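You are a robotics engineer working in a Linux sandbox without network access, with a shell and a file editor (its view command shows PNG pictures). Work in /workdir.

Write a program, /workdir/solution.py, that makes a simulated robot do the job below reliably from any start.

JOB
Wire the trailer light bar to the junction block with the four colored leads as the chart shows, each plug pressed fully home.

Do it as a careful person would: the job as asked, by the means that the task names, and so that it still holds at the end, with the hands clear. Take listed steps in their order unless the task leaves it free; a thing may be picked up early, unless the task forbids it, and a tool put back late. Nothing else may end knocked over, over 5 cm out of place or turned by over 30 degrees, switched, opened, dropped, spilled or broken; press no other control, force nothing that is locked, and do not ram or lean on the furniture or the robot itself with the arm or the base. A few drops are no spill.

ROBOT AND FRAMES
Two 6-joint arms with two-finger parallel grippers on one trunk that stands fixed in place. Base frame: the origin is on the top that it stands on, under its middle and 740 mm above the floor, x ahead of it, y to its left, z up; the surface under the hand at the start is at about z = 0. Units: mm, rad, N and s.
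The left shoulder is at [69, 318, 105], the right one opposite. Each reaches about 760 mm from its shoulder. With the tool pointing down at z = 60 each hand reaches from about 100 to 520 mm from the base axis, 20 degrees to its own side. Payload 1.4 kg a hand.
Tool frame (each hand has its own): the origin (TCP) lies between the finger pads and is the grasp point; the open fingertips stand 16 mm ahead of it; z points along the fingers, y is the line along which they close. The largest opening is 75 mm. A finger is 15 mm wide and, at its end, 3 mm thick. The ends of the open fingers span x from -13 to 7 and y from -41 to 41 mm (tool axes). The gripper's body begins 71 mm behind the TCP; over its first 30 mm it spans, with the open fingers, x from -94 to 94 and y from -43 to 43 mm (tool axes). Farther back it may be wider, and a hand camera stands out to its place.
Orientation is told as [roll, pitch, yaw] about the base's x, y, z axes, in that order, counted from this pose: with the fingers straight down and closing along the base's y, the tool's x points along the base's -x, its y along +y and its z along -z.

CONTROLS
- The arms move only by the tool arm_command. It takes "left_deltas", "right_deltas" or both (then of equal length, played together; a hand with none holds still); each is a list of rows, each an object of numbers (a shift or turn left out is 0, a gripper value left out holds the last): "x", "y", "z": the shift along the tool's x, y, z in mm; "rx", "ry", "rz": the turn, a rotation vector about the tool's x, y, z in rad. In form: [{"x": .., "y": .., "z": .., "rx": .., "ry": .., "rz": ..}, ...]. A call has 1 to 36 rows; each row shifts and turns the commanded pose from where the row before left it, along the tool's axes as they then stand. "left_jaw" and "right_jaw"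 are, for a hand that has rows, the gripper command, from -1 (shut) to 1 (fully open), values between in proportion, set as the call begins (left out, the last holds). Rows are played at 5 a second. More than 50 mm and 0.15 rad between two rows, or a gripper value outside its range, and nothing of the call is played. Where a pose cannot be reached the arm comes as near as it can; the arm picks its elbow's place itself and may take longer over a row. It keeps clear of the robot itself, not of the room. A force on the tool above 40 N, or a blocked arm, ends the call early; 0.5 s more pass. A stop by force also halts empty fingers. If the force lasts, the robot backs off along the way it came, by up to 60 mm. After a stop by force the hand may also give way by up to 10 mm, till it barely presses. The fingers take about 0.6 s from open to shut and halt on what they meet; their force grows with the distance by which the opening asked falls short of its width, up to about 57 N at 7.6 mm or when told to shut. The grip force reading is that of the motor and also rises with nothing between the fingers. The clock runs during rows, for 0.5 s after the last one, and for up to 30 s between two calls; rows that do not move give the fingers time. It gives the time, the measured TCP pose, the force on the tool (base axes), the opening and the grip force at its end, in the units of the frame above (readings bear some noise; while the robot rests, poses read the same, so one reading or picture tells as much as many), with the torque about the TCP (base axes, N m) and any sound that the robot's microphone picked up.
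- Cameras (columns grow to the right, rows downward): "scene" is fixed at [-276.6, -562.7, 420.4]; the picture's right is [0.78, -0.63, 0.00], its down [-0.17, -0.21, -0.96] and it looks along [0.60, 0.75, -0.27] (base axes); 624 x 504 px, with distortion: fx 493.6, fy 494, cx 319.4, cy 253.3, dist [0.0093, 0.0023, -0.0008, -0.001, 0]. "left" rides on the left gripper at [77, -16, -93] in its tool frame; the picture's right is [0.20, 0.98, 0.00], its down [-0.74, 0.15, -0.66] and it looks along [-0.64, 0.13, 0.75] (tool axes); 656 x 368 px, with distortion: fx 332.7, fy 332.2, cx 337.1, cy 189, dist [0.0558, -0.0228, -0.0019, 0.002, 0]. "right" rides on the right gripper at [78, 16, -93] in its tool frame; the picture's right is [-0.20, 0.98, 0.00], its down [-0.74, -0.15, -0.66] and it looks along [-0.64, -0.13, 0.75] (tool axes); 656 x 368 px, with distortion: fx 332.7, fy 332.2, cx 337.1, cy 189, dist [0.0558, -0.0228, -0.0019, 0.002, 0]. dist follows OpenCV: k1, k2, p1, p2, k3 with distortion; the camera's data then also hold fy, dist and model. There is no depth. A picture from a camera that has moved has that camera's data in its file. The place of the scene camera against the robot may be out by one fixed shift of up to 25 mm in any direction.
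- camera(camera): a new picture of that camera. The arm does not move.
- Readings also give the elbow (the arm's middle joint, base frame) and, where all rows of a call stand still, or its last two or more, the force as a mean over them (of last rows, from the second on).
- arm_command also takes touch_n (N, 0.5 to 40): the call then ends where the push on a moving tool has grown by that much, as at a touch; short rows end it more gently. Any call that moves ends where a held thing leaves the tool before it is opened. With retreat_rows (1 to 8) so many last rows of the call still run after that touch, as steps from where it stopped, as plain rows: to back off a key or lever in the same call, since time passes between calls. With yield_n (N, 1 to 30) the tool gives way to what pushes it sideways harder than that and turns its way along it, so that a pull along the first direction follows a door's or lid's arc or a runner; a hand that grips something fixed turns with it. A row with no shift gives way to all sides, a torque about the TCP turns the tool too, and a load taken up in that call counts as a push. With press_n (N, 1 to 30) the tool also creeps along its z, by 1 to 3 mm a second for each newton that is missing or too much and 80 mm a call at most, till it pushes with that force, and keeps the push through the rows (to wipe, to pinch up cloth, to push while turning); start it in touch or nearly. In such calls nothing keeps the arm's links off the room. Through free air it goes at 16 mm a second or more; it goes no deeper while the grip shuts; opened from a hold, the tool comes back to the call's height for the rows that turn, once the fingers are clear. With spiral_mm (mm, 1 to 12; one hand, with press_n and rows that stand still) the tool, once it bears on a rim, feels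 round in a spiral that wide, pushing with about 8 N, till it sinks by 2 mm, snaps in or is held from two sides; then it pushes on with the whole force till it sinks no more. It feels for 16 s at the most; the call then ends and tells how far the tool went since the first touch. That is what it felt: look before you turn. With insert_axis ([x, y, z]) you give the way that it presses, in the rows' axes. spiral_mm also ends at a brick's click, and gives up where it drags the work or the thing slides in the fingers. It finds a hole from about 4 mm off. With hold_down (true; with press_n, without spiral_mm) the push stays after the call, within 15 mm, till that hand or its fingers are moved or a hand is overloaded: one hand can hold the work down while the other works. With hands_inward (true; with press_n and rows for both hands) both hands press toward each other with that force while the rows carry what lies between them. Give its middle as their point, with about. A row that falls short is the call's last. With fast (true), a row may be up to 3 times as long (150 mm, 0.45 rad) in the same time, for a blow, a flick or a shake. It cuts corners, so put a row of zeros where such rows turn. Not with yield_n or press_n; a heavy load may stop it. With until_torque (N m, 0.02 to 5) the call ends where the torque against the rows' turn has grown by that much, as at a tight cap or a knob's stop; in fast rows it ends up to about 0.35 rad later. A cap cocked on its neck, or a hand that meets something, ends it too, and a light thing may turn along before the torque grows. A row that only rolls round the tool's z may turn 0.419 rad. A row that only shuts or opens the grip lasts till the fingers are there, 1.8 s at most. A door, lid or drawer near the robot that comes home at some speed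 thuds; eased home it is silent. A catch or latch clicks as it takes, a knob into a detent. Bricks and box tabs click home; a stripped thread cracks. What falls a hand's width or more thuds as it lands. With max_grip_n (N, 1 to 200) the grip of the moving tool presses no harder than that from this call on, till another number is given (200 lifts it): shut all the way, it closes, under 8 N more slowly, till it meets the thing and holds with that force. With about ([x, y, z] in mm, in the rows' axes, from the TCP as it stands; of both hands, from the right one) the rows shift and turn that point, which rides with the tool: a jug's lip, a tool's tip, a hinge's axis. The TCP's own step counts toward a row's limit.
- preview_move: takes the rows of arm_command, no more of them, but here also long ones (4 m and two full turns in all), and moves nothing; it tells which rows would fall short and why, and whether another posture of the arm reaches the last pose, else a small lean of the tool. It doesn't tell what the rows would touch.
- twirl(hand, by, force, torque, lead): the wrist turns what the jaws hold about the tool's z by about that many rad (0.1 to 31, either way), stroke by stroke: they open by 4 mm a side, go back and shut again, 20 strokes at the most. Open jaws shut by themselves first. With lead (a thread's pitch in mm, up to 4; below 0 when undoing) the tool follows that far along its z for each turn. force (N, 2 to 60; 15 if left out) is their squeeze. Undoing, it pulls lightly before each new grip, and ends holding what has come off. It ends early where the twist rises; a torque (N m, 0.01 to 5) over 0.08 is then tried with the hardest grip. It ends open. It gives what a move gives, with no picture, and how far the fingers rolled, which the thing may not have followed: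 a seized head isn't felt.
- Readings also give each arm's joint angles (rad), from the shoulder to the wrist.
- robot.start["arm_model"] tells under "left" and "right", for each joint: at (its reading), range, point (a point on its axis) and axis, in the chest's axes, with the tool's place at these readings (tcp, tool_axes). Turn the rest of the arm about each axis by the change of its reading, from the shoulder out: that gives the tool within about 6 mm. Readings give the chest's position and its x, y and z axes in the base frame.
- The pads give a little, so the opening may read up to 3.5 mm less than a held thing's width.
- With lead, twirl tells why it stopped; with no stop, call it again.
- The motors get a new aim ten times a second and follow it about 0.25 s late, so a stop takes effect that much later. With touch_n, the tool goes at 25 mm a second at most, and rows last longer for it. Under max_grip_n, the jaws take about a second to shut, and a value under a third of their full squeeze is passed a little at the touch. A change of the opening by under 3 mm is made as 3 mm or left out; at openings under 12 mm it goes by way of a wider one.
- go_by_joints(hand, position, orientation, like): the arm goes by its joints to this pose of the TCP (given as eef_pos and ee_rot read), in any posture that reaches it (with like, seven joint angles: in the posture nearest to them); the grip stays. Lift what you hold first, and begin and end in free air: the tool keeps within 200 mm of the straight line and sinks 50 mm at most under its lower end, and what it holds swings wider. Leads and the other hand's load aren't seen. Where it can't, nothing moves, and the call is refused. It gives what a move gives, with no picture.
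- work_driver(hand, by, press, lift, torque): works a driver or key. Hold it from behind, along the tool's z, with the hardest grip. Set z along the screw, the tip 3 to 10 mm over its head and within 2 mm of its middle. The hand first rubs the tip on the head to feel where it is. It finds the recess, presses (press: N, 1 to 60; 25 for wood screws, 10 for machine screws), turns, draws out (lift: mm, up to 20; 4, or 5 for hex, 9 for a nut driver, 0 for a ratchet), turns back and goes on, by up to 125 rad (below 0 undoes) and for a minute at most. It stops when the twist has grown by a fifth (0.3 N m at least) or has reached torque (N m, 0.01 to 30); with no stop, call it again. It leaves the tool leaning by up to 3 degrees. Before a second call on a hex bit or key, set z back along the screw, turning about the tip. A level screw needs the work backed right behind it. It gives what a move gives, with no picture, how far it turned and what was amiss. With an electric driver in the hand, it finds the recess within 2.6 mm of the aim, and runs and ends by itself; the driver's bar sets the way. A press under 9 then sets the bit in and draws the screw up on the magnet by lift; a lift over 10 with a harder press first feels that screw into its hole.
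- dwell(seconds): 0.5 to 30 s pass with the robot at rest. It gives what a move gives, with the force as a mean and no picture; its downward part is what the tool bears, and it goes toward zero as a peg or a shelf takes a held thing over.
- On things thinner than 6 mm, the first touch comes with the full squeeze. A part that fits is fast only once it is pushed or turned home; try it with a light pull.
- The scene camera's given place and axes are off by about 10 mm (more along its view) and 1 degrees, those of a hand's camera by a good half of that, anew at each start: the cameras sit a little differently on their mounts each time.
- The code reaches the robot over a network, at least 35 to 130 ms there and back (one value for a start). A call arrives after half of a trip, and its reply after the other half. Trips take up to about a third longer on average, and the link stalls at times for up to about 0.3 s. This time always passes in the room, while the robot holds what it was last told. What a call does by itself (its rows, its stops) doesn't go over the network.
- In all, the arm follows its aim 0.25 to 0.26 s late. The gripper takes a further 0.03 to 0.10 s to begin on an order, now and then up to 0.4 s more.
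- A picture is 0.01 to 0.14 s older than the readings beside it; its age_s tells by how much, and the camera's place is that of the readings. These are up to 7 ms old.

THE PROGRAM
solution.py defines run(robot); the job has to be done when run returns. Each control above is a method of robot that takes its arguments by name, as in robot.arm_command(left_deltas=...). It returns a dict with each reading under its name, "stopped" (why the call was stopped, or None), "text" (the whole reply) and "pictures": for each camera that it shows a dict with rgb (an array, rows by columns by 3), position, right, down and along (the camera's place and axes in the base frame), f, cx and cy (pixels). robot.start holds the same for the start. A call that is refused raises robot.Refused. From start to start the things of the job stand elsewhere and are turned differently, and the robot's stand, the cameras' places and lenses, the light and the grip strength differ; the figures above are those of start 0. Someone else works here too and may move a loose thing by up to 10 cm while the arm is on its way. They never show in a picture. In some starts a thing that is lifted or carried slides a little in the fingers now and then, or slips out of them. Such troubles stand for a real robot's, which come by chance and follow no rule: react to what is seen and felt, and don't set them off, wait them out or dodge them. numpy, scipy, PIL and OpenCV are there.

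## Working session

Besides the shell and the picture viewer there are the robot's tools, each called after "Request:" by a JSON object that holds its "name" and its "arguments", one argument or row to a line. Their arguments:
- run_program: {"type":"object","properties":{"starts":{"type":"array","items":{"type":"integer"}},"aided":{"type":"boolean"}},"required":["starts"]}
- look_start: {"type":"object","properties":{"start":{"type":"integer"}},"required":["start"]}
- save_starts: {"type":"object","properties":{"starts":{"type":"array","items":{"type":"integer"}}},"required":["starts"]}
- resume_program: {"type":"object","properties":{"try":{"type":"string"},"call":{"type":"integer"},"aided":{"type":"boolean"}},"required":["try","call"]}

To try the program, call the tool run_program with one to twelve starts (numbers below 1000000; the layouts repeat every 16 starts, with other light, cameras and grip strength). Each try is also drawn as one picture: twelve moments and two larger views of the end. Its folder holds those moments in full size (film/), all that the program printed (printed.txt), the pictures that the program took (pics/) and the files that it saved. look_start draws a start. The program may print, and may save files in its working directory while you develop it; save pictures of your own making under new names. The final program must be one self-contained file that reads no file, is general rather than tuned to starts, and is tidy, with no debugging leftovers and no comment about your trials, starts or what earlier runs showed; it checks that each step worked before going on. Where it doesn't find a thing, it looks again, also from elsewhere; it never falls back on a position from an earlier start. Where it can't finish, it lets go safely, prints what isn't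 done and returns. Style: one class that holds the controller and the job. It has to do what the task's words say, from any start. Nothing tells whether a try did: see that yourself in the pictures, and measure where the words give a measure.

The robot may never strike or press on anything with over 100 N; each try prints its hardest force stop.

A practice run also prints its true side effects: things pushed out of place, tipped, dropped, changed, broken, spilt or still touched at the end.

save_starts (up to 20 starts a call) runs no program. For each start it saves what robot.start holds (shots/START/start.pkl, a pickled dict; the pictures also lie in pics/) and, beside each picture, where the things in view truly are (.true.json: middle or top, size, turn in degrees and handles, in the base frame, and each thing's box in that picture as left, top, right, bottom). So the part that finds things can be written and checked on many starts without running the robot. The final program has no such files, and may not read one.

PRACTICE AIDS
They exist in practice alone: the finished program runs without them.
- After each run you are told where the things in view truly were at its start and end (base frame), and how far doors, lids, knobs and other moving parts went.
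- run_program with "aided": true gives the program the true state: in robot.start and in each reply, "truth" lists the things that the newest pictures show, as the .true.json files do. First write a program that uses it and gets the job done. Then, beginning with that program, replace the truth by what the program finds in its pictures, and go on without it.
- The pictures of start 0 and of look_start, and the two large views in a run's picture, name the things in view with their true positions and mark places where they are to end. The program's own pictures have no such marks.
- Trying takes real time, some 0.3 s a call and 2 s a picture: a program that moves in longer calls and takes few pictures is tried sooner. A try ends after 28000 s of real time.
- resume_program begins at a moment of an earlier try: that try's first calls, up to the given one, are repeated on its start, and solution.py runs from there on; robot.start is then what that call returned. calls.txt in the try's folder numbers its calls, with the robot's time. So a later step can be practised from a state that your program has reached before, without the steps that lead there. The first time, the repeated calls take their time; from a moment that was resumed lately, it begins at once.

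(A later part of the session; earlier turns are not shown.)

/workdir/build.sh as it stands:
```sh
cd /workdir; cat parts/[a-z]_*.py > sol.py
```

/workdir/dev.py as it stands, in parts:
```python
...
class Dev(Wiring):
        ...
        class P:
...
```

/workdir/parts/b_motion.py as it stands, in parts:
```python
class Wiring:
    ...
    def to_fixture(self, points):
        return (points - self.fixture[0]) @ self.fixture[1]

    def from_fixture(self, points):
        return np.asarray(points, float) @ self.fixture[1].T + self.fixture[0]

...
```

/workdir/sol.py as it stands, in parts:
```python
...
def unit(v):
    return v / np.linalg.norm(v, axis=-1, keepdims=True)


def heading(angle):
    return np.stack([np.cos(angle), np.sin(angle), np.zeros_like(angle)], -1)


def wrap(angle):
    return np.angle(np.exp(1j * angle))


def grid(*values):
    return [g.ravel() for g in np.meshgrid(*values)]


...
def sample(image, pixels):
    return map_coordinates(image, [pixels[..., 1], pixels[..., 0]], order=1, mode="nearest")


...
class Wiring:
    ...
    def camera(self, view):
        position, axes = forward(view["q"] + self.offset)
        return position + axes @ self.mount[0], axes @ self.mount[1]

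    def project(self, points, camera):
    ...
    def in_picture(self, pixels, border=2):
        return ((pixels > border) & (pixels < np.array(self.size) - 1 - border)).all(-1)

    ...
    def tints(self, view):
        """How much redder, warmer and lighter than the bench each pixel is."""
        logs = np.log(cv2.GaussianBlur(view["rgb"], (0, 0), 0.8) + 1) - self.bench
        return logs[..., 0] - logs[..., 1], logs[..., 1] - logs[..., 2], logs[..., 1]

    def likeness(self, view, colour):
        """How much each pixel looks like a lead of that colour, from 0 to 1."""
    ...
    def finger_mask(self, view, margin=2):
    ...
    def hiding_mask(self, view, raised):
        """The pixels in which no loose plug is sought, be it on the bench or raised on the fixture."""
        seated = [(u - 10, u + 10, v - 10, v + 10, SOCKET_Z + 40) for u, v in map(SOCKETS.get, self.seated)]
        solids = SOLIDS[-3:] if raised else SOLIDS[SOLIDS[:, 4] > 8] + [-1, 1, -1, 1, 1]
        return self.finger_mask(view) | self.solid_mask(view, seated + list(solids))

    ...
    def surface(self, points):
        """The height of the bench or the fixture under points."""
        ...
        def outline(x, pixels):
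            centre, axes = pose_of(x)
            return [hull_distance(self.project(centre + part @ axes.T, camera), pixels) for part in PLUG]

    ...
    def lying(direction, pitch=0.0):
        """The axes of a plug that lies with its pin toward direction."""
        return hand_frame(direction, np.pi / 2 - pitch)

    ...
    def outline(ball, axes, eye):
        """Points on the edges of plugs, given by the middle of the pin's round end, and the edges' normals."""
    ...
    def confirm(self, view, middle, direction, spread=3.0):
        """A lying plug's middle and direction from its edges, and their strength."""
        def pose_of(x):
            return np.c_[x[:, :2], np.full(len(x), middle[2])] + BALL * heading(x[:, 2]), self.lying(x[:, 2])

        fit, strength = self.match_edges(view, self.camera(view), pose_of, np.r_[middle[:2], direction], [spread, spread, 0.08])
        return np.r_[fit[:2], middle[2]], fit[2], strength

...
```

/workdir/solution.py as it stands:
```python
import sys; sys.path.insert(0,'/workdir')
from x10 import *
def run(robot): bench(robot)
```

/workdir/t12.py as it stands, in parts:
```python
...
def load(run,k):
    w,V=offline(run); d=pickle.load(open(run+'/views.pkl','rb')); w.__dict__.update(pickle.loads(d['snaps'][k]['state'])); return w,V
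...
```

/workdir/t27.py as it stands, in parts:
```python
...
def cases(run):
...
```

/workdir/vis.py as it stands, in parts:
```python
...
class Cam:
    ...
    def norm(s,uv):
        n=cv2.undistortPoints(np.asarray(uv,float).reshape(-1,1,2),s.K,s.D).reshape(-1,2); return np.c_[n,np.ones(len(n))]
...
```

```bash
cd /workdir && sed -n 255,312p parts/e_job.py; ls runs | tail -30; cat t27.py
```

```text
        self.hold = None

    # ------------------------------------------------------ standing a plug up

    def plan_pivot(self, hold):
        """A joint path to an end wall of the block and round the pin, that place, and the way the fingers push.

        The pin creeps up the wall on the way, so that its friction helps the plug to turn.
        """
        ball, plug_axes = self.held(hold)
        heel, t = ball - HEEL * plug_axes[:, 2], np.r_[0, 0, np.linspace(0, 1, 12)]
        plans = []
        for side, u, ease in zip(*grid([-1, 1], [-34, 9], [0, 0.12, 0.24])):
            inward = -side * self.fixture[1][:, 1]
            wall = self.from_fixture([u, side * BLOCK_END, 0])
            tilt = min(np.clip(0.8 - hold[3], -0.5, 0) + ease, 0)
            axes = hand_frame(np.arctan2(inward[1], inward[0]), (1 - t) * tilt)
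            last = np.arcsin(np.clip((axes[-1] @ (NAIL - heel) @ inward - PIN_RADIUS) / HEEL, 0, 0.8))
            slants = (1 - t) * (hold[3] + tilt) + t * last
            places = (wall - np.outer(PIN_RADIUS + HEEL * np.sin(slants), inward) + axes @ (NAIL - heel)
                      + np.outer(5 + 6.5 * ramp(t, 0, 0.6) + HEEL * np.cos(slants), UP))
            places[:2] += np.outer([15, 7], 0.5 * UP - inward)
            places[:, 2] = np.minimum(places[:, 2], wall[2] + 35)
            path = inverse(places - axes @ NAIL, axes)
            if (self.joint_margin(path) > 0.03).all() and self.body_clearance(path, 14).min() > 6:
                gap = self.room_gaps(path, 14)[:, :len(HAND)].min()
                crowded = self.other_plugs(wall - np.outer([8, 25], inward), self.where(PINCH)).min() < 12
                cost = (np.linalg.norm(wall - self.where(PINCH)) / 30 + abs(path[0, 5] - self.joints()[5]) / 2
                        + 10 * max(slants[0] - 0.8, 0) + ease + 8 * ramp(gap, 9, -4) + 2 * crowded + 2 * (u > 0))
                plans.append((cost, path, wall, inward))
        if not plans:
            raise Trouble("the ends of the block are out of reach")
        return min(plans, key=lambda plan: plan[0])[1:]

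    def stand_up(self, colour):
        """Turns the plug in the slackened fingers by easing its pin against an end wall of the block."""
        path, wall, inward = self.plan_pivot(self.hold)
        self.carry(path[0])
        self.follow(path[1:2], jaw=0, force=1, pause=5)
        push = self.deflection(path[-1], NAIL, inward)
        self.follow(path[2:] + np.outer(2.5 * ramp(np.arange(12), 0, 2), push), free=False)
        unturned = ramp((wall - self.where(NAIL)) @ inward, 5, 20)
        self.grip(0, force=200)
        self.unload()
        self.follow(self.line(self.where(NAIL) - 22 * inward + 30 * UP, None, NAIL, step=12))
        hold = self.check_hold(colour, UPRIGHT + unturned * (self.hold - UPRIGHT),
                               np.array([1.5, 0.5, 3, 0.13]) + unturned * np.array([3, 0, 2, 0.1]))
        ball, plug_axes = self.held(hold)
        return hold[3] < 0.62 and (ball - NAIL) @ plug_axes[:, 2] > BALL - SHOULDER_Z + 1.5

    # ------------------------------------------------------------ plugging in

    def plan_insertion(self, name, hold, avoid):
        """The tool axes that hold the plug upright over a socket, with room to press and a view of the hole."""
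        hole, ball = self.socket(name), hold[:3]
        azimuths = np.radians(np.arange(0, 360, 5))
        axes = hand_frame(azimuths, -hold[3])
        good = np.ones(len(azimuths), bool)
039_start28
040_start25
041_start28
042_start28
043_start28
044_start31
045_start25
046_start38
046_start39
046_start40
046_start41
046_start42
046_start43
046_start45
046_start46
046_start47
047_start40
048_start41
049_start32
049_start33
049_start34
049_start35
049_start36
049_start37
050_start32
050_start33
050_start34
050_start35
050_start36
050_start37
from dev import *
def cases(run):
    w,V=offline(run); d=pickle.load(open(run+'/views.pkl','rb')); w.__dict__.update(pickle.loads(d['snaps'][0]['state']))
    w.offset,w.mount,w.fixture=V[-1]['offset'],V[-1]['mount'],V[-1]['fixture']
    out=[]
    for c in d['snaps'][1:]:
        vs=[]
        for v in V[c['first']:c['first']+5]:
            if v['by']!='view_of': break
            vs.append(v)
        out.append((c,vs))
    return w,V,out
if __name__=='__main__':
    tiles=[]
    for s in (32,33,34,35,36,37):
        w,V,C=cases(f'runs/050_start{s}'); n=0
        for c,vs in C:
            if c['centre'][2]<20: continue
            for v in vs:
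                px=w.project(c['centre'],w.camera(v))
                if w.in_picture(px,35) and not w.finger_mask(v,15)[int(px[1]),int(px[0])]:
                    x,y=px.astype(int); t=cv2.copyMakeBorder(v['rgb'].astype(np.uint8),50,50,50,50,0)[y:y+100,x:x+100]
                    t=cv2.resize(t,None,fx=2,fy=2,interpolation=cv2.INTER_CUBIC); cv2.putText(t,f"{s}:{c['first']} z{c['centre'][2]:.0f}",(3,14),0,0.45,(0,255,255),1); tiles.append(t); n+=1; break
            if n==4: break
    tiles+=[tiles[0]*0]*(-len(tiles)%8)
    cv2.imwrite('tmp/m.png',np.vstack([np.hstack(tiles[i:i+8]) for i in range(0,len(tiles),8)])[...,::-1])
```

```bash
cd /workdir && sh build.sh && cp sol.py solution.py && python -c "import solution" && tail -5 solution.py
```

```text
            if name not in self.seated:
                print(f"Not done: the {colour} plug is not in socket {name}.")

def run(robot):
    Wiring(robot).run()
```

Request:
{"name": "run_program", "arguments": {
  "starts": [48,49,50,51]
}}

```text
start 48: the program ran to its end; ended at 659 s after 396 calls; force stops 0; side effects: none; picture: runs/051_start48/film.png
truly, at the start (base frame, mm): white lamp lead middle [232.0, 11.0, 3.0]; white bullet plug middle [145.0, 112.0, 7.0], turned -167.0 degrees; white bullet plug middle [181.0, 134.0, 7.0], turned 55.0 degrees; brown lamp lead middle [98.0, 521.0, 3.0]; brown bullet plug middle [123.0, 390.0, 7.0], turned 171.0 degrees; brown bullet plug middle [162.0, 405.0, 7.0], turned 62.0 degrees; yellow lamp lead middle [272.0, 593.0, 3.0]; yellow bullet plug middle [257.0, 461.0, 7.0], turned 129.0 degrees; yellow bullet plug middle [298.0, 463.0, 7.0], turned 156.0 degrees; green lamp lead middle [304.0, 3.0, 6.0]; green bullet plug middle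 [256.0, 124.0, 7.0], turned -158.0 degrees; green bullet plug middle [297.0, 134.0, 7.0], turned 143.0 degrees
truly, at the end (base frame, mm): white lamp lead middle [313.0, 223.0, 102.0]; white bullet plug middle [416.0, 220.0, 54.0], turned -51.0 degrees; white bullet plug middle [258.0, 339.0, 54.0], turned -125.0 degrees; brown lamp lead middle [347.0, 372.0, 76.0]; brown bullet plug middle [416.0, 320.0, 54.0], turned -130.0 degrees; brown bullet plug middle [258.0, 293.0, 54.0], turned -135.0 degrees; yellow lamp lead middle [308.0, 385.0, 65.0]; yellow bullet plug middle [258.0, 247.0, 54.0], turned -149.0 degrees; yellow bullet plug middle [416.0, 420.0, 54.0], turned -113.0 degrees; green lamp lead middle [327.0, 83.0, 71.0]; green bullet plug middle [258.0, 201.0, 54.0], turned -65.0 degrees; green bullet plug middle [416.0, 120.0, 54.0], turned -65.0 degrees
the white plug does not sit well in the fingers

start 49: the program ran to its end; ended at 768 s after 438 calls; force stops 0; side effects: none; picture: runs/051_start49/film.png
truly, at the start (base frame, mm): white lamp lead middle [191.0, -41.0, 4.0]; white bullet plug middle [145.0, 84.0, 7.0], turned 14.0 degrees; white bullet plug middle [187.0, 91.0, 7.0], turned 18.0 degrees; brown lamp lead middle [132.0, 559.0, 3.0]; brown bullet plug middle [186.0, 438.0, 7.0], turned -176.0 degrees; brown bullet plug middle [221.0, 461.0, 7.0], turned 75.0 degrees; yellow lamp lead middle [287.0, 560.0, 3.0]; yellow bullet plug middle [264.0, 429.0, 7.0], turned 126.0 degrees; yellow bullet plug middle [306.0, 429.0, 7.0], turned 152.0 degrees; green lamp lead middle [258.0, -29.0, 3.0]; green bullet plug middle [270.0, 103.0, 7.0], turned 140.0 degrees; green bullet plug middle [311.0, 92.0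, 7.0], turned -7.0 degrees
truly, at the end (base frame, mm): white lamp lead middle [352.0, 205.0, 91.0]; white bullet plug middle [416.0, 220.0, 55.0], turned -56.0 degrees; white bullet plug middle [258.0, 339.0, 54.0], turned -120.0 degrees; brown lamp lead middle [341.0, 381.0, 59.0]; brown bullet plug middle [258.0, 293.0, 54.0], turned -130.0 degrees; brown bullet plug middle [416.0, 320.0, 54.0], turned 140.0 degrees; yellow lamp lead middle [305.0, 375.0, 64.0]; yellow bullet plug middle [258.0, 247.0, 54.0], turned -140.0 degrees; yellow bullet plug middle [416.0, 420.0, 54.0], turned -108.0 degrees; green lamp lead middle [341.0, 105.0, 84.0]; green bullet plug middle [258.0, 201.0, 54.0], turned -65.0 degrees; green bullet plug middle [416.0, 120.0, 54.0], turned -71.0 degrees
the brown plug does not sit well in the fingers
the brown plug does not sit well in the fingers

start 50: the program ran to its end; ended at 606 s after 383 calls; force stops 2, the hardest at 40 N; side effects: none; picture: runs/051_start50/film.png
truly, at the start (base frame, mm): white lamp lead middle [119.0, -33.0, 3.0]; white bullet plug middle [174.0, 88.0, 7.0], turned 128.0 degrees; white bullet plug middle [209.0, 65.0, 7.0], turned -3.0 degrees; brown lamp lead middle [144.0, 520.0, 3.0]; brown bullet plug middle [172.0, 390.0, 7.0], turned 172.0 degrees; brown bullet plug middle [211.0, 406.0, 7.0], turned 63.0 degrees; yellow lamp lead middle [307.0, 572.0, 3.0]; yellow bullet plug middle [275.0, 446.0, 7.0], turned 90.0 degrees; yellow bullet plug middle [316.0, 438.0, 7.0], turned 94.0 degrees; green lamp lead middle [305.0, -40.0, 3.0]; green bullet plug middle [261.0, 85.0, 7.0], turned 172.0 degrees; green bullet plug middle [302.0, 93.0, 7.0], turned 42.0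 degrees
truly, at the end (base frame, mm): white lamp lead middle [334.0, 225.0, 126.0]; white bullet plug middle [416.0, 220.0, 54.0], turned -55.0 degrees; white bullet plug middle [258.0, 339.0, 54.0], turned -35.0 degrees; brown lamp lead middle [346.0, 372.0, 88.0]; brown bullet plug middle [258.0, 293.0, 54.0], turned -134.0 degrees; brown bullet plug middle [416.0, 320.0, 54.0], turned -40.0 degrees; yellow lamp lead middle [308.0, 379.0, 67.0]; yellow bullet plug middle [258.0, 247.0, 54.0], turned 126.0 degrees; yellow bullet plug middle [416.0, 420.0, 54.0], turned -99.0 degrees; green lamp lead middle [316.0, 145.0, 154.0]; green bullet plug middle [258.0, 201.0, 54.0], turned -65.0 degrees; green bullet plug middle [416.0, 120.0, 54.0], turned -65.0 degrees
the arm was stopped on its way

start 51: the program ran to its end; ended at 571 s after 353 calls; force stops 0; side effects: none; picture: runs/051_start51/film.png
truly, at the start (base frame, mm): white lamp lead middle [221.0, -33.0, 3.0]; white bullet plug middle [184.0, 94.0, 7.0], turned -19.0 degrees; brown lamp lead middle [198.0, 581.0, 3.0]; brown bullet plug middle [125.0, 471.0, 7.0], turned 127.0 degrees; brown bullet plug middle [163.0, 453.0, 7.0], turned 18.0 degrees; yellow lamp lead middle [300.0, 572.0, 3.0]; yellow bullet plug middle [263.0, 445.0, 7.0], turned 120.0 degrees; yellow bullet plug middle [305.0, 439.0, 7.0], turned 146.0 degrees; green lamp lead middle [306.0, -49.0, 15.0]; green bullet plug middle [286.0, 78.0, 7.0], turned -170.0 degrees; green bullet plug middle [314.0, 82.0, 7.0], turned 178.0 degrees; light bar chart middle [583.0, 305.0, 133.0], turned -96.0 degrees
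truly, at the end (base frame, mm): white lamp lead middle [327.0, 211.0, 103.0]; white bullet plug middle [416.0, 220.0, 54.0], turned -51.0 degrees; white bullet plug middle [258.0, 339.0, 54.0], turned -120.0 degrees; brown lamp lead middle [372.0, 346.0, 77.0]; brown bullet plug middle [258.0, 293.0, 54.0], turned -134.0 degrees; brown bullet plug middle [416.0, 320.0, 54.0], turned -40.0 degrees; yellow lamp lead middle [307.0, 383.0, 61.0]; yellow bullet plug middle [258.0, 247.0, 54.0], turned -144.0 degrees; yellow bullet plug middle [416.0, 420.0, 54.0], turned -113.0 degrees; green lamp lead middle [305.0, 157.0, 110.0]; green bullet plug middle [258.0, 201.0, 54.0], turned -65.0 degrees; green bullet plug middle [416.0, 120.0, 54.0], turned -156.0 degrees; light bar chart middle [583.0, 305.0, 133.0], turned -96.0 degrees
```

```bash
cd /workdir && ls runs/051_start50 && cat runs/051_start50/printed.txt && grep -n -i -E "stop|force" runs/051_start50/calls.txt | head -20; head -5 runs/051_start50/calls.txt | cut -c1-300; cp sol.py tmp/sol_051.py; cp -r parts tmp/parts_051
```

```text
calls.txt
film
film.png
pics
printed.txt
solution.py
the arm was stopped on its way
1 5.2 s arm_command
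2 5.2 s camera
3 6.7 s arm_command
4 6.8 s camera
5 9.7 s arm_command
```

View /workdir/runs/051_start50/film.png

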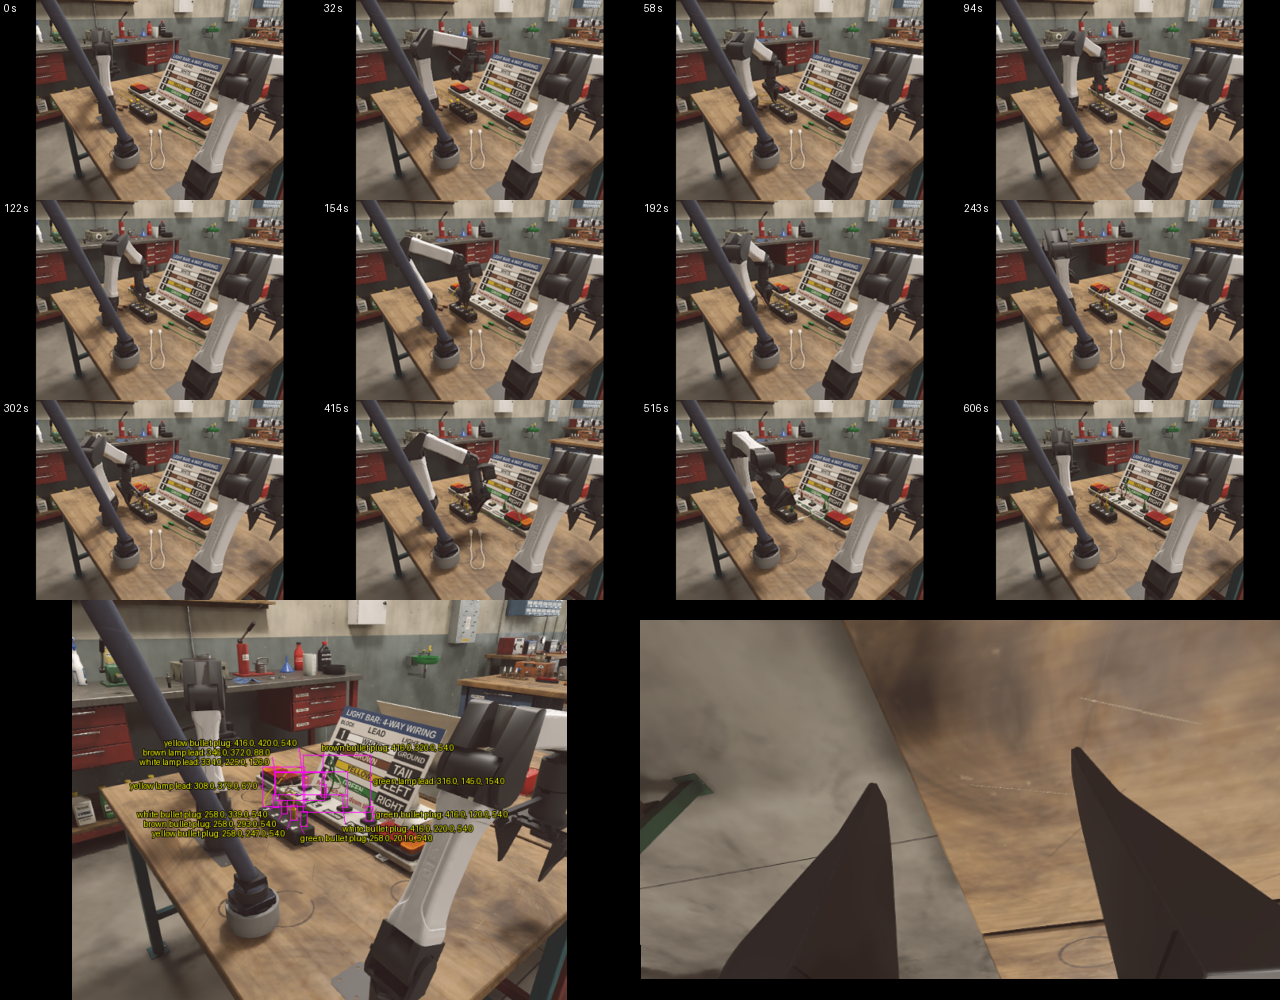

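```bash
cd /workdir && cat > t28.py <<'EOF'
from t27 import *
# strength at the truth, and colours of body and pin
for s in (32,33,34,35,36,37):
    w,V,C=cases(f'runs/050_start{s}')
    for c,vs in C:
        if c['centre'][2]<20: continue
        out=[]
        for v in vs:
            cam=w.camera(v); px=w.project(c['centre'],cam)
            if w.in_picture(px,35) and not w.finger_mask(v,15)[int(px[1]),int(px[0])]:
                m,d,st=w.confirm(v,c['centre'],c['direction'])
                m2,d2,st2=w.confirm(v,np.r_[c['centre'][:2],w.surface(c['centre'])+7],c['direction'])
                T=w.tints(v); body=w.project(m+np.outer([-9,-4,0,4,9],heading(d))+7*UP,cam); pin=w.project(m+np.outer([17,19,21],heading(d)),cam)
                out.append(f"{st:.2f}/{st2:.2f} body {[round(float(np.median(sample(t,body))),2) for t in T]} pin {[round(float(np.median(sample(t,pin))),2) for t in T]}")
        print(s,c['first'],w.to_fixture(c['centre']).round(),out[:2],len(out))
EOF
python t28.py 2>&1 | cut -c1-220
```

```text
32 10 [124.  -1.  36.] ['0.55/0.56 body [-0.21, -0.27, 0.74] pin [-0.17, -0.24, -0.17]', '0.57/0.57 body [-0.21, -0.26, 0.8] pin [-0.18, -0.24, 0.21]'] 4
32 42 [ 103. -125.   40.] ['0.60/0.60 body [-0.2, -0.24, 0.67] pin [-0.13, -0.21, -0.18]', '0.56/0.55 body [-0.2, -0.24, 0.59] pin [-0.16, -0.26, -0.43]'] 5
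32 49 [109. -81.  40.] ['0.45/0.52 body [-0.18, -0.23, 0.53] pin [-0.16, -0.19, 0.25]', '0.48/0.48 body [-0.2, -0.25, 0.66] pin [-0.2, -0.25, 0.65]'] 5
33 10 [112. -34.  38.] ['0.59/0.58 body [-0.19, -0.24, 0.58] pin [-0.17, -0.25, -0.12]', '0.46/0.43 body [-0.22, -0.26, 0.64] pin [-0.16, -0.22, -0.11]'] 4
33 17 [107.   9.  42.] ['0.44/0.49 body [-0.16, -0.2, 0.29] pin [-0.21, -0.26, 0.51]', '0.50/0.47 body [-0.2, -0.25, 0.56] pin [-0.16, -0.24, -0.16]'] 5
33 24 [ 100. -101.   38.] ['0.57/0.56 body [-0.19, -0.23, 0.58] pin [-0.18, -0.23, 0.03]', '0.54/0.46 body [-0.21, -0.27, 0.62] pin [-0.15, -0.23, -0.16]'] 4
33 31 [123. -35.  36.] ['0.57/0.57 body [-0.2, -0.26, 0.61] pin [-0.21, -0.29, 0.48]', '0.53/0.53 body [-0.25, -0.31, 0.68] pin [-0.19, -0.26, 0.33]'] 4
33 38 [ 128. -126.   35.] ['0.48/0.38 body [-0.12, -0.22, -0.5] pin [-0.2, -0.26, 0.62]', '0.40/0.40 body [-0.24, -0.27, 0.66] pin [-0.18, -0.23, 0.36]'] 4
33 45 [114. -58.  36.] ['0.54/0.54 body [-0.2, -0.25, 0.61] pin [-0.21, -0.28, 0.47]', '0.60/0.60 body [-0.23, -0.25, 0.67] pin [-0.2, -0.28, 0.36]'] 3
33 52 [ 131. -110.   41.] ['0.46/0.45 body [-0.15, -0.21, 0.23] pin [-0.16, -0.2, 0.18]', '0.45/0.49 body [-0.2, -0.24, 0.59] pin [-0.04, -0.21, -0.95]'] 5
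33 62 [88. -7. 36.] ['0.49/0.41 body [-0.19, -0.24, 0.48] pin [-0.2, -0.25, 0.6]', '0.44/0.35 body [-0.2, -0.25, 0.58] pin [-0.13, -0.17, -0.1]'] 3
34 10 [94. 24. 36.] ['0.45/0.45 body [-0.21, -0.28, 0.71] pin [-0.19, -0.28, 0.22]', '0.53/0.53 body [-0.22, -0.29, 0.7] pin [-0.2, -0.28, 0.36]'] 4
34 47 [113. -79.  36.] ['0.48/0.48 body [-0.19, -0.24, 0.5] pin [-0.2, -0.27, 0.48]', '0.52/0.52 body [-0.2, -0.25, 0.67] pin [-0.16, -0.26, -0.4]'] 5
35 36 [ 97. -52.  38.] ['0.58/0.58 body [-0.22, -0.28, 0.68] pin [-0.21, -0.27, 0.31]', '0.56/0.57 body [-0.23, -0.29, 0.74] pin [-0.2, -0.25, 0.23]'] 2
35 51 [ 110. -101.   36.] ['0.58/0.57 body [-0.22, -0.27, 0.74] pin [-0.18, -0.25, 0.13]', '0.53/0.55 body [-0.22, -0.27, 0.64] pin [-0.19, -0.24, 0.07]'] 5
35 58 [ 124. -123.   36.] ['0.61/0.60 body [-0.18, -0.23, 0.12] pin [-0.22, -0.28, 0.44]', '0.49/0.61 body [-0.21, -0.27, 0.59] pin [-0.14, -0.23, -0.61]'] 3
35 65 [ 124. -143.   36.] ['0.48/0.48 body [-0.18, -0.19, 0.18] pin [-0.14, -0.23, -0.47]', '0.63/0.59 body [-0.22, -0.28, 0.71] pin [-0.21, -0.26, 0.44]'] 5
36 10 [  99. -105.   37.] ['0.57/0.57 body [-0.18, -0.22, 0.62] pin [-0.17, -0.23, 0.09]', '0.64/0.63 body [-0.19, -0.21, 0.61] pin [-0.18, -0.22, 0.1]'] 3
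36 34 [139. -83.  35.] ['0.46/0.47 body [-0.16, -0.16, 0.13] pin [-0.05, -0.22, -0.97]', '0.52/0.51 body [-0.18, -0.21, 0.39] pin [-0.17, -0.24, -0.19]'] 3
36 44 [130.   7.  35.] ['0.41/0.43 body [-0.19, -0.23, 0.71] pin [-0.19, -0.23, 0.54]', '0.43/0.46 body [-0.21, -0.24, 0.73] pin [-0.19, -0.23, 0.45]'] 4
36 51 [ 138. -110.   36.] ['0.50/0.50 body [-0.19, -0.23, 0.73] pin [-0.19, -0.24, 0.38]', '0.50/0.50 body [-0.19, -0.21, 0.6] pin [-0.2, -0.25, 0.51]'] 2
36 58 [ 121. -138.   36.] ['0.54/0.55 body [-0.16, -0.14, 0.18] pin [-0.19, -0.25, 0.41]', '0.54/0.55 body [-0.15, -0.14, 0.19] pin [-0.19, -0.21, 0.47]'] 3
37 10 [ 92. -32.  35.] ['0.57/0.53 body [-0.2, -0.25, 0.12] pin [-0.22, -0.25, 0.53]', '0.50/0.50 body [-0.23, -0.28, 0.74] pin [-0.17, -0.2, 0.01]'] 3
37 17 [102. -35.  35.] ['0.60/0.59 body [-0.22, -0.27, 0.78] pin [-0.17, -0.22, -0.4]', '0.60/0.59 body [-0.2, -0.22, 0.59] pin [-0.24, -0.31, 0.62]'] 3
37 24 [ 122. -105.   35.] ['0.53/0.54 body [-0.22, -0.27, 0.8] pin [-0.21, -0.26, 0.32]', '0.53/0.52 body [-0.22, -0.27, 0.83] pin [-0.18, -0.22, 0.28]'] 3
37 31 [ 109. -108.   38.] ['0.64/0.62 body [-0.2, -0.23, 0.68] pin [-0.19, -0.25, 0.27]', '0.57/0.55 body [-0.21, -0.23, 0.73] pin [-0.2, -0.25, 0.34]'] 3
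37 38 [ 94. -19.  37.] ['0.55/0.55 body [-0.22, -0.25, 0.84] pin [-0.18, -0.25, 0.09]', '0.60/0.59 body [-0.22, -0.26, 0.79] pin [-0.16, -0.2, -0.22]'] 4
37 45 [90. 19. 37.] ['0.57/0.56 body [-0.21, -0.23, 0.69] pin [-0.17, -0.23, -0.2]', '0.44/0.42 body [-0.21, -0.25, 0.75] pin [-0.2, -0.23, 0.61]'] 4
```

View /workdir/tmp/m.png

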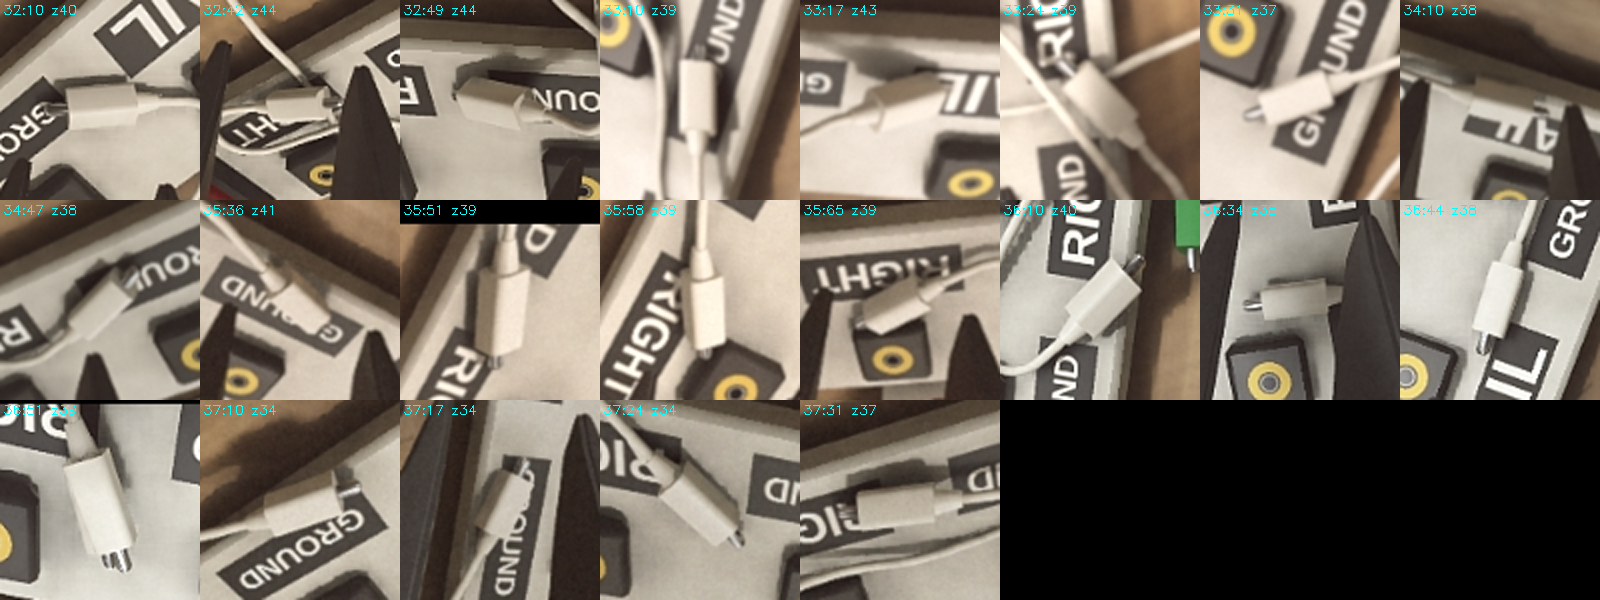

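```bash
cd /workdir && cat > t29.py <<'EOF'
from t27 import *
import time
def detect(self, view, K=6):
    camera, hidden = self.camera(view), self.hiding_mask(view, True)
    image = np.log(cv2.GaussianBlur(view["rgb"], (0, 0), 0.7) + 12)
    like = self.likeness(view, "white") * (1 - hidden)
    def at(img, points):
        px=self.project(points, camera).astype(np.float32)
        return np.concatenate([cv2.remap(img, p, None, cv2.INTER_LINEAR) for p in np.array_split(px, len(px)//30000+1)])
    face = np.array([[f, s, z] for f,s,z in [(5,s,z) for s in (-3.5,0,3.5) for z in (-11,-5.5,0,5.5,11)]+[(2,0,-17),(2,0,-21)]],float)
    def parts(x):
        middle = np.c_[x[:, :2], np.full(len(x), self.fixture[0][2]+35)]
        axes = self.lying(x[:, 2])
        pts = middle[:,None] + face[:,2:]*heading(x[:,2])[:,None] + face[:,1:2]*heading(x[:,2]+np.pi/2)[:,None] + face[:,:1]*UP
        return middle, axes, pts
    def plain(x):
        _,_,pts=parts(x)
        g=at(image[...,1].copy(),pts)[:,:15].reshape(-1,3,5)
        return at(like,pts).mean(1), abs(np.diff(g,axis=2)).mean((1,2))
    def strength(x):
        middle,axes,_=parts(x)
        points, normals = self.outline(middle+BALL*heading(x[:,2]), axes, camera[0])
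        reach = np.linalg.norm(points - camera[0], axis=-1, keepdims=True) / 300 * normals
        c=np.linalg.norm(at(image,points-reach)-at(image,points+reach),axis=-1)
        return (c/(c+0.3))
    u,v=grid(np.arange(80,186,2),np.arange(-190,191,2)); P=self.from_fixture(np.c_[u,v,np.full(len(u),40)])
    ok=(at(like,P[:,None])[:,0]>0.6)&(unit(P-camera[0])[:,2]<-0.6)
    if not ok.any(): return []
    k,d=grid(np.flatnonzero(ok),np.radians(np.arange(0,360,12))); x=np.c_[P[k,:2],d]
    wh,ro=plain(x); x=x[(wh>0.8)&(ro<0.12)]
    if len(x)<10: return []
    def merit(x):
        wh,ro=plain(x); return strength(x).mean(1)-0.8*(1-wh)-1.5*ro
    m=merit(x); out=[]
    for _ in range(K):
        if not len(x): break
        b=x[m.argmax()]; keep=np.linalg.norm(x[:,:2]-b[:2],axis=1)>12; near=x[~keep][np.argsort(-m[~keep])[:10]]; x,m=x[keep],m[keep]
        y=near
        for sp in (1.0,0.4):
            y=np.repeat(y,60,0); y=y+sp*np.array([1,1,0.08])*self.random.normal(size=y.shape); y=y[np.argsort(-merit(y))[:10]]
        b=y[:1]; wh,ro=plain(b); out.append((merit(b)[0],b[0],wh[0],ro[0],strength(b)[0]))
    return sorted(out,key=lambda t:-t[0])
if __name__=='__main__':
    R=[]
    for s in (32,33,34,35,36,37):
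        w,V,C=cases(f'runs/050_start{s}')
        for c,vs in C:
            row=[]
            for v in vs:
                t=time.time(); D=detect(w,v); px=w.project(c['centre'],w.camera(v))
                for m,x,wh,ro,st in D:
                    hit=np.linalg.norm(x[:2]-c['centre'][:2])<9 and c['centre'][2]>20
                    R.append(dict(s=s,c=c['first'],v=v['id'],m=m,x=x,wh=wh,ro=ro,st=st,hit=hit,dd=abs(wrap(x[2]-c['direction'])),dist=np.linalg.norm(x[:2]-c['centre'][:2]),fx=w.to_fixture(np.r_[x[:2],35])))
                h=[r['m'] for r in R if r['s']==s and r['v']==v['id'] and r['hit']]; f=[r['m'] for r in R if r['s']==s and r['v']==v['id'] and r['dist']>20]
                row.append(f"{max(h,default=0):.2f}/{max(f,default=0):.2f}")
            print(s,c['first'],w.to_fixture(c['centre']).round(),*row,round(time.time()-t,1),flush=True)
    pickle.dump(R,open('tmp/R29.pkl','wb'))
EOF
python t29.py 2>&1 | cut -c1-200
```

```text
Traceback (most recent call last):
  File "/workdir/t29.py", line 53, in <module>
    R.append(dict(s=s,c=c['first'],v=v['id'],m=m,x=x,wh=wh,ro=ro,st=st,hit=hit,dd=abs(wrap(x[2]-c['direction'])),dist=np.linalg.norm(x[:2]-c['centre'][:2]),fx=w.to_fixture(np.r_[x[:2],35])))
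                                     ~^^^^^^
KeyError: 'id'
```

```bash
cd /workdir && sed -i "s/^    w.offset,w.mount,w.fixture=V\[-1\]/    for i,v in enumerate(V): v['id']=i\n&/" t27.py && python t29.py 2>&1 | cut -c1-200
```

```text
32 10 [124.  -1.  36.] 0.50/0.48 0.54/0.47 0.51/0.49 0.42/0.47 0.00/0.45 0.9
32 17 [  59. -176.    9.] 0.00/0.53 0.00/0.46 0.00/0.54 0.00/0.47 0.00/0.42 0.5
32 34 [  49. -154.   11.] 0.00/0.47 0.00/0.50 0.00/0.57 0.00/0.47 0.00/0.55 1.1
32 42 [ 103. -125.   40.] 0.59/0.54 0.58/0.46 0.57/0.53 0.57/0.47 0.62/0.52 1.1
32 49 [109. -81.  40.] 0.00/0.50 0.45/0.48 0.55/0.50 0.00/0.52 0.00/0.53 1.1
33 10 [112. -34.  38.] 0.51/0.50 0.42/0.44 0.59/0.49 0.50/0.51 0.49/0.57 0.7
33 17 [107.   9.  42.] 0.47/0.52 0.00/0.56 0.50/0.41 0.48/0.46 0.44/0.48 0.4
33 24 [ 100. -101.   38.] 0.00/0.46 0.46/0.47 0.62/0.43 0.50/0.52 0.00/0.43 0.7
33 31 [123. -35.  36.] 0.57/0.51 0.53/0.47 0.00/0.45 0.54/0.48 0.50/0.49 1.0
33 38 [ 128. -126.   35.] 0.53/0.54 0.56/0.47 0.55/0.52 0.42/0.46 0.00/0.45 0.7
33 45 [114. -58.  36.] 0.53/0.47 0.56/0.50 0.60/0.52 0.55/0.44 0.00/0.45 0.2
33 52 [ 131. -110.   41.] 0.45/0.50 0.48/0.46 0.50/0.48 0.50/0.47 0.00/0.51 0.8
33 62 [88. -7. 36.] 0.48/0.58 0.51/0.49 0.48/0.56 0.00/0.33 0.48/0.54 0.5
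34 10 [94. 24. 36.] 0.00/0.58 0.52/0.54 0.47/0.48 0.44/0.50 0.47/0.60 1.0
34 17 [63. -7. 14.] 0.00/0.54 0.00/0.52 0.00/0.51 0.00/0.55 0.00/0.51 1.0
34 25 [ 77. -14.  14.] 0.00/0.52 0.00/0.48 0.00/0.55 0.00/0.50 0.00/0.49 0.8
34 47 [113. -79.  36.] 0.49/0.44 0.54/0.47 0.53/0.47 0.54/0.52 0.56/0.47 0.9
35 10 [ 48. -50.   8.] 0.00/0.49 0.00/0.56 0.00/0.47 0.00/0.53 0.00/0.57 1.2
35 28 [  36. -155.   10.] 0.00/0.49 0.00/0.49 0.00/0.50 0.00/0.50 0.00/0.51 0.6
35 36 [ 97. -52.  38.] 0.00/0.51 0.57/0.50 0.00/0.49 0.00/0.52 0.53/0.55 0.9
35 43 [69.  2. 13.] 0.00/0.53 0.00/0.47 0.00/0.47 0.00/0.57 0.00/0.53 1.0
35 51 [ 110. -101.   36.] 0.56/0.47 0.52/0.54 0.59/0.50 0.47/0.50 0.52/0.53 1.5
35 58 [ 124. -123.   36.] 0.63/0.44 0.58/0.53 0.63/0.44 0.00/0.54 0.44/0.49 0.9
35 65 [ 124. -143.   36.] 0.62/0.52 0.64/0.49 0.60/0.47 0.61/0.49 0.63/0.51 1.0
36 10 [  99. -105.   37.] 0.63/0.48 0.59/0.58 0.47/0.51 0.55/0.47 0.00/0.51 0.4
36 17 [ 33. -56.   7.] 0.00/0.54 0.00/0.50 0.00/0.61 0.00/0.54 0.00/0.55 1.4
36 34 [139. -83.  35.] 0.00/0.51 0.55/0.49 0.00/0.47 0.00/0.54 0.54/0.54 1.3
36 44 [130.   7.  35.] 0.00/0.58 0.60/0.52 0.00/0.50 0.00/0.57 0.57/0.56 1.2
36 51 [ 138. -110.   36.] 0.48/0.58 0.46/0.43 0.48/0.48 0.00/0.45 0.00/0.54 0.6
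36 58 [ 121. -138.   36.] 0.00/0.45 0.00/0.52 0.00/0.47 0.00/0.46 0.00/0.54 1.1
37 10 [ 92. -32.  35.] 0.00/0.53 0.55/0.49 0.55/0.54 0.69/0.56 0.60/0.47 0.7
37 17 [102. -35.  35.] 0.56/0.50 0.59/0.46 0.59/0.55 0.00/0.57 0.50/0.53 1.3
37 24 [ 122. -105.   35.] 0.52/0.57 0.54/0.45 0.53/0.45 0.51/0.53 0.55/0.50 0.8
37 31 [ 109. -108.   38.] 0.60/0.47 0.50/0.55 0.52/0.46 0.57/0.49 0.00/0.48 0.8
37 38 [ 94. -19.  37.] 0.54/0.54 0.59/0.49 0.53/0.54 0.49/0.50 0.58/0.53 0.7
37 45 [90. 19. 37.] 0.55/0.47 0.00/0.56 0.00/0.48 0.53/0.56 0.00/0.47 0.9
```

```bash
cd /workdir && cat > t30.py <<'EOF'
from t27 import *
R=pickle.load(open('tmp/R29.pkl','rb')); F=sorted([r for r in R if r['dist']>20],key=lambda r:-r['m'])[:40]
W={s:cases(f'runs/050_start{s}') for s in set(r['s'] for r in F)}
tiles=[]
for r in F:
    w,V,_=W[r['s']]; v=V[r['v']]; cam=w.camera(v); c=np.r_[r['x'][:2],w.fixture[0][2]+35]
    px=w.project(c,cam); x,y=px.astype(int); t=cv2.copyMakeBorder(v['rgb'].astype(np.uint8),40,40,40,40,0)[y:y+80,x:x+80]; t=cv2.resize(t,None,fx=2.4,fy=2.4,interpolation=cv2.INTER_CUBIC)
    P,_=w.outline((c+BALL*heading(r['x'][2]))[None],w.lying(r['x'][2:]),cam[0])
    for p in (w.project(P[0],cam)-[x-40,y-40]+0.3)*2.4: cv2.circle(t,tuple(p.astype(int).tolist()),1,(255,0,0),-1)
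    cv2.putText(t,f"{r['m']:.2f} {r['fx'][:2].round()}",(3,14),0,0.45,(0,255,255),1); tiles.append(t)
cv2.imwrite('tmp/m.png',np.vstack([np.hstack(tiles[i:i+8]) for i in range(0,len(tiles),8)])[...,::-1])
EOF
python t30.py
```

```text
(no output)
```

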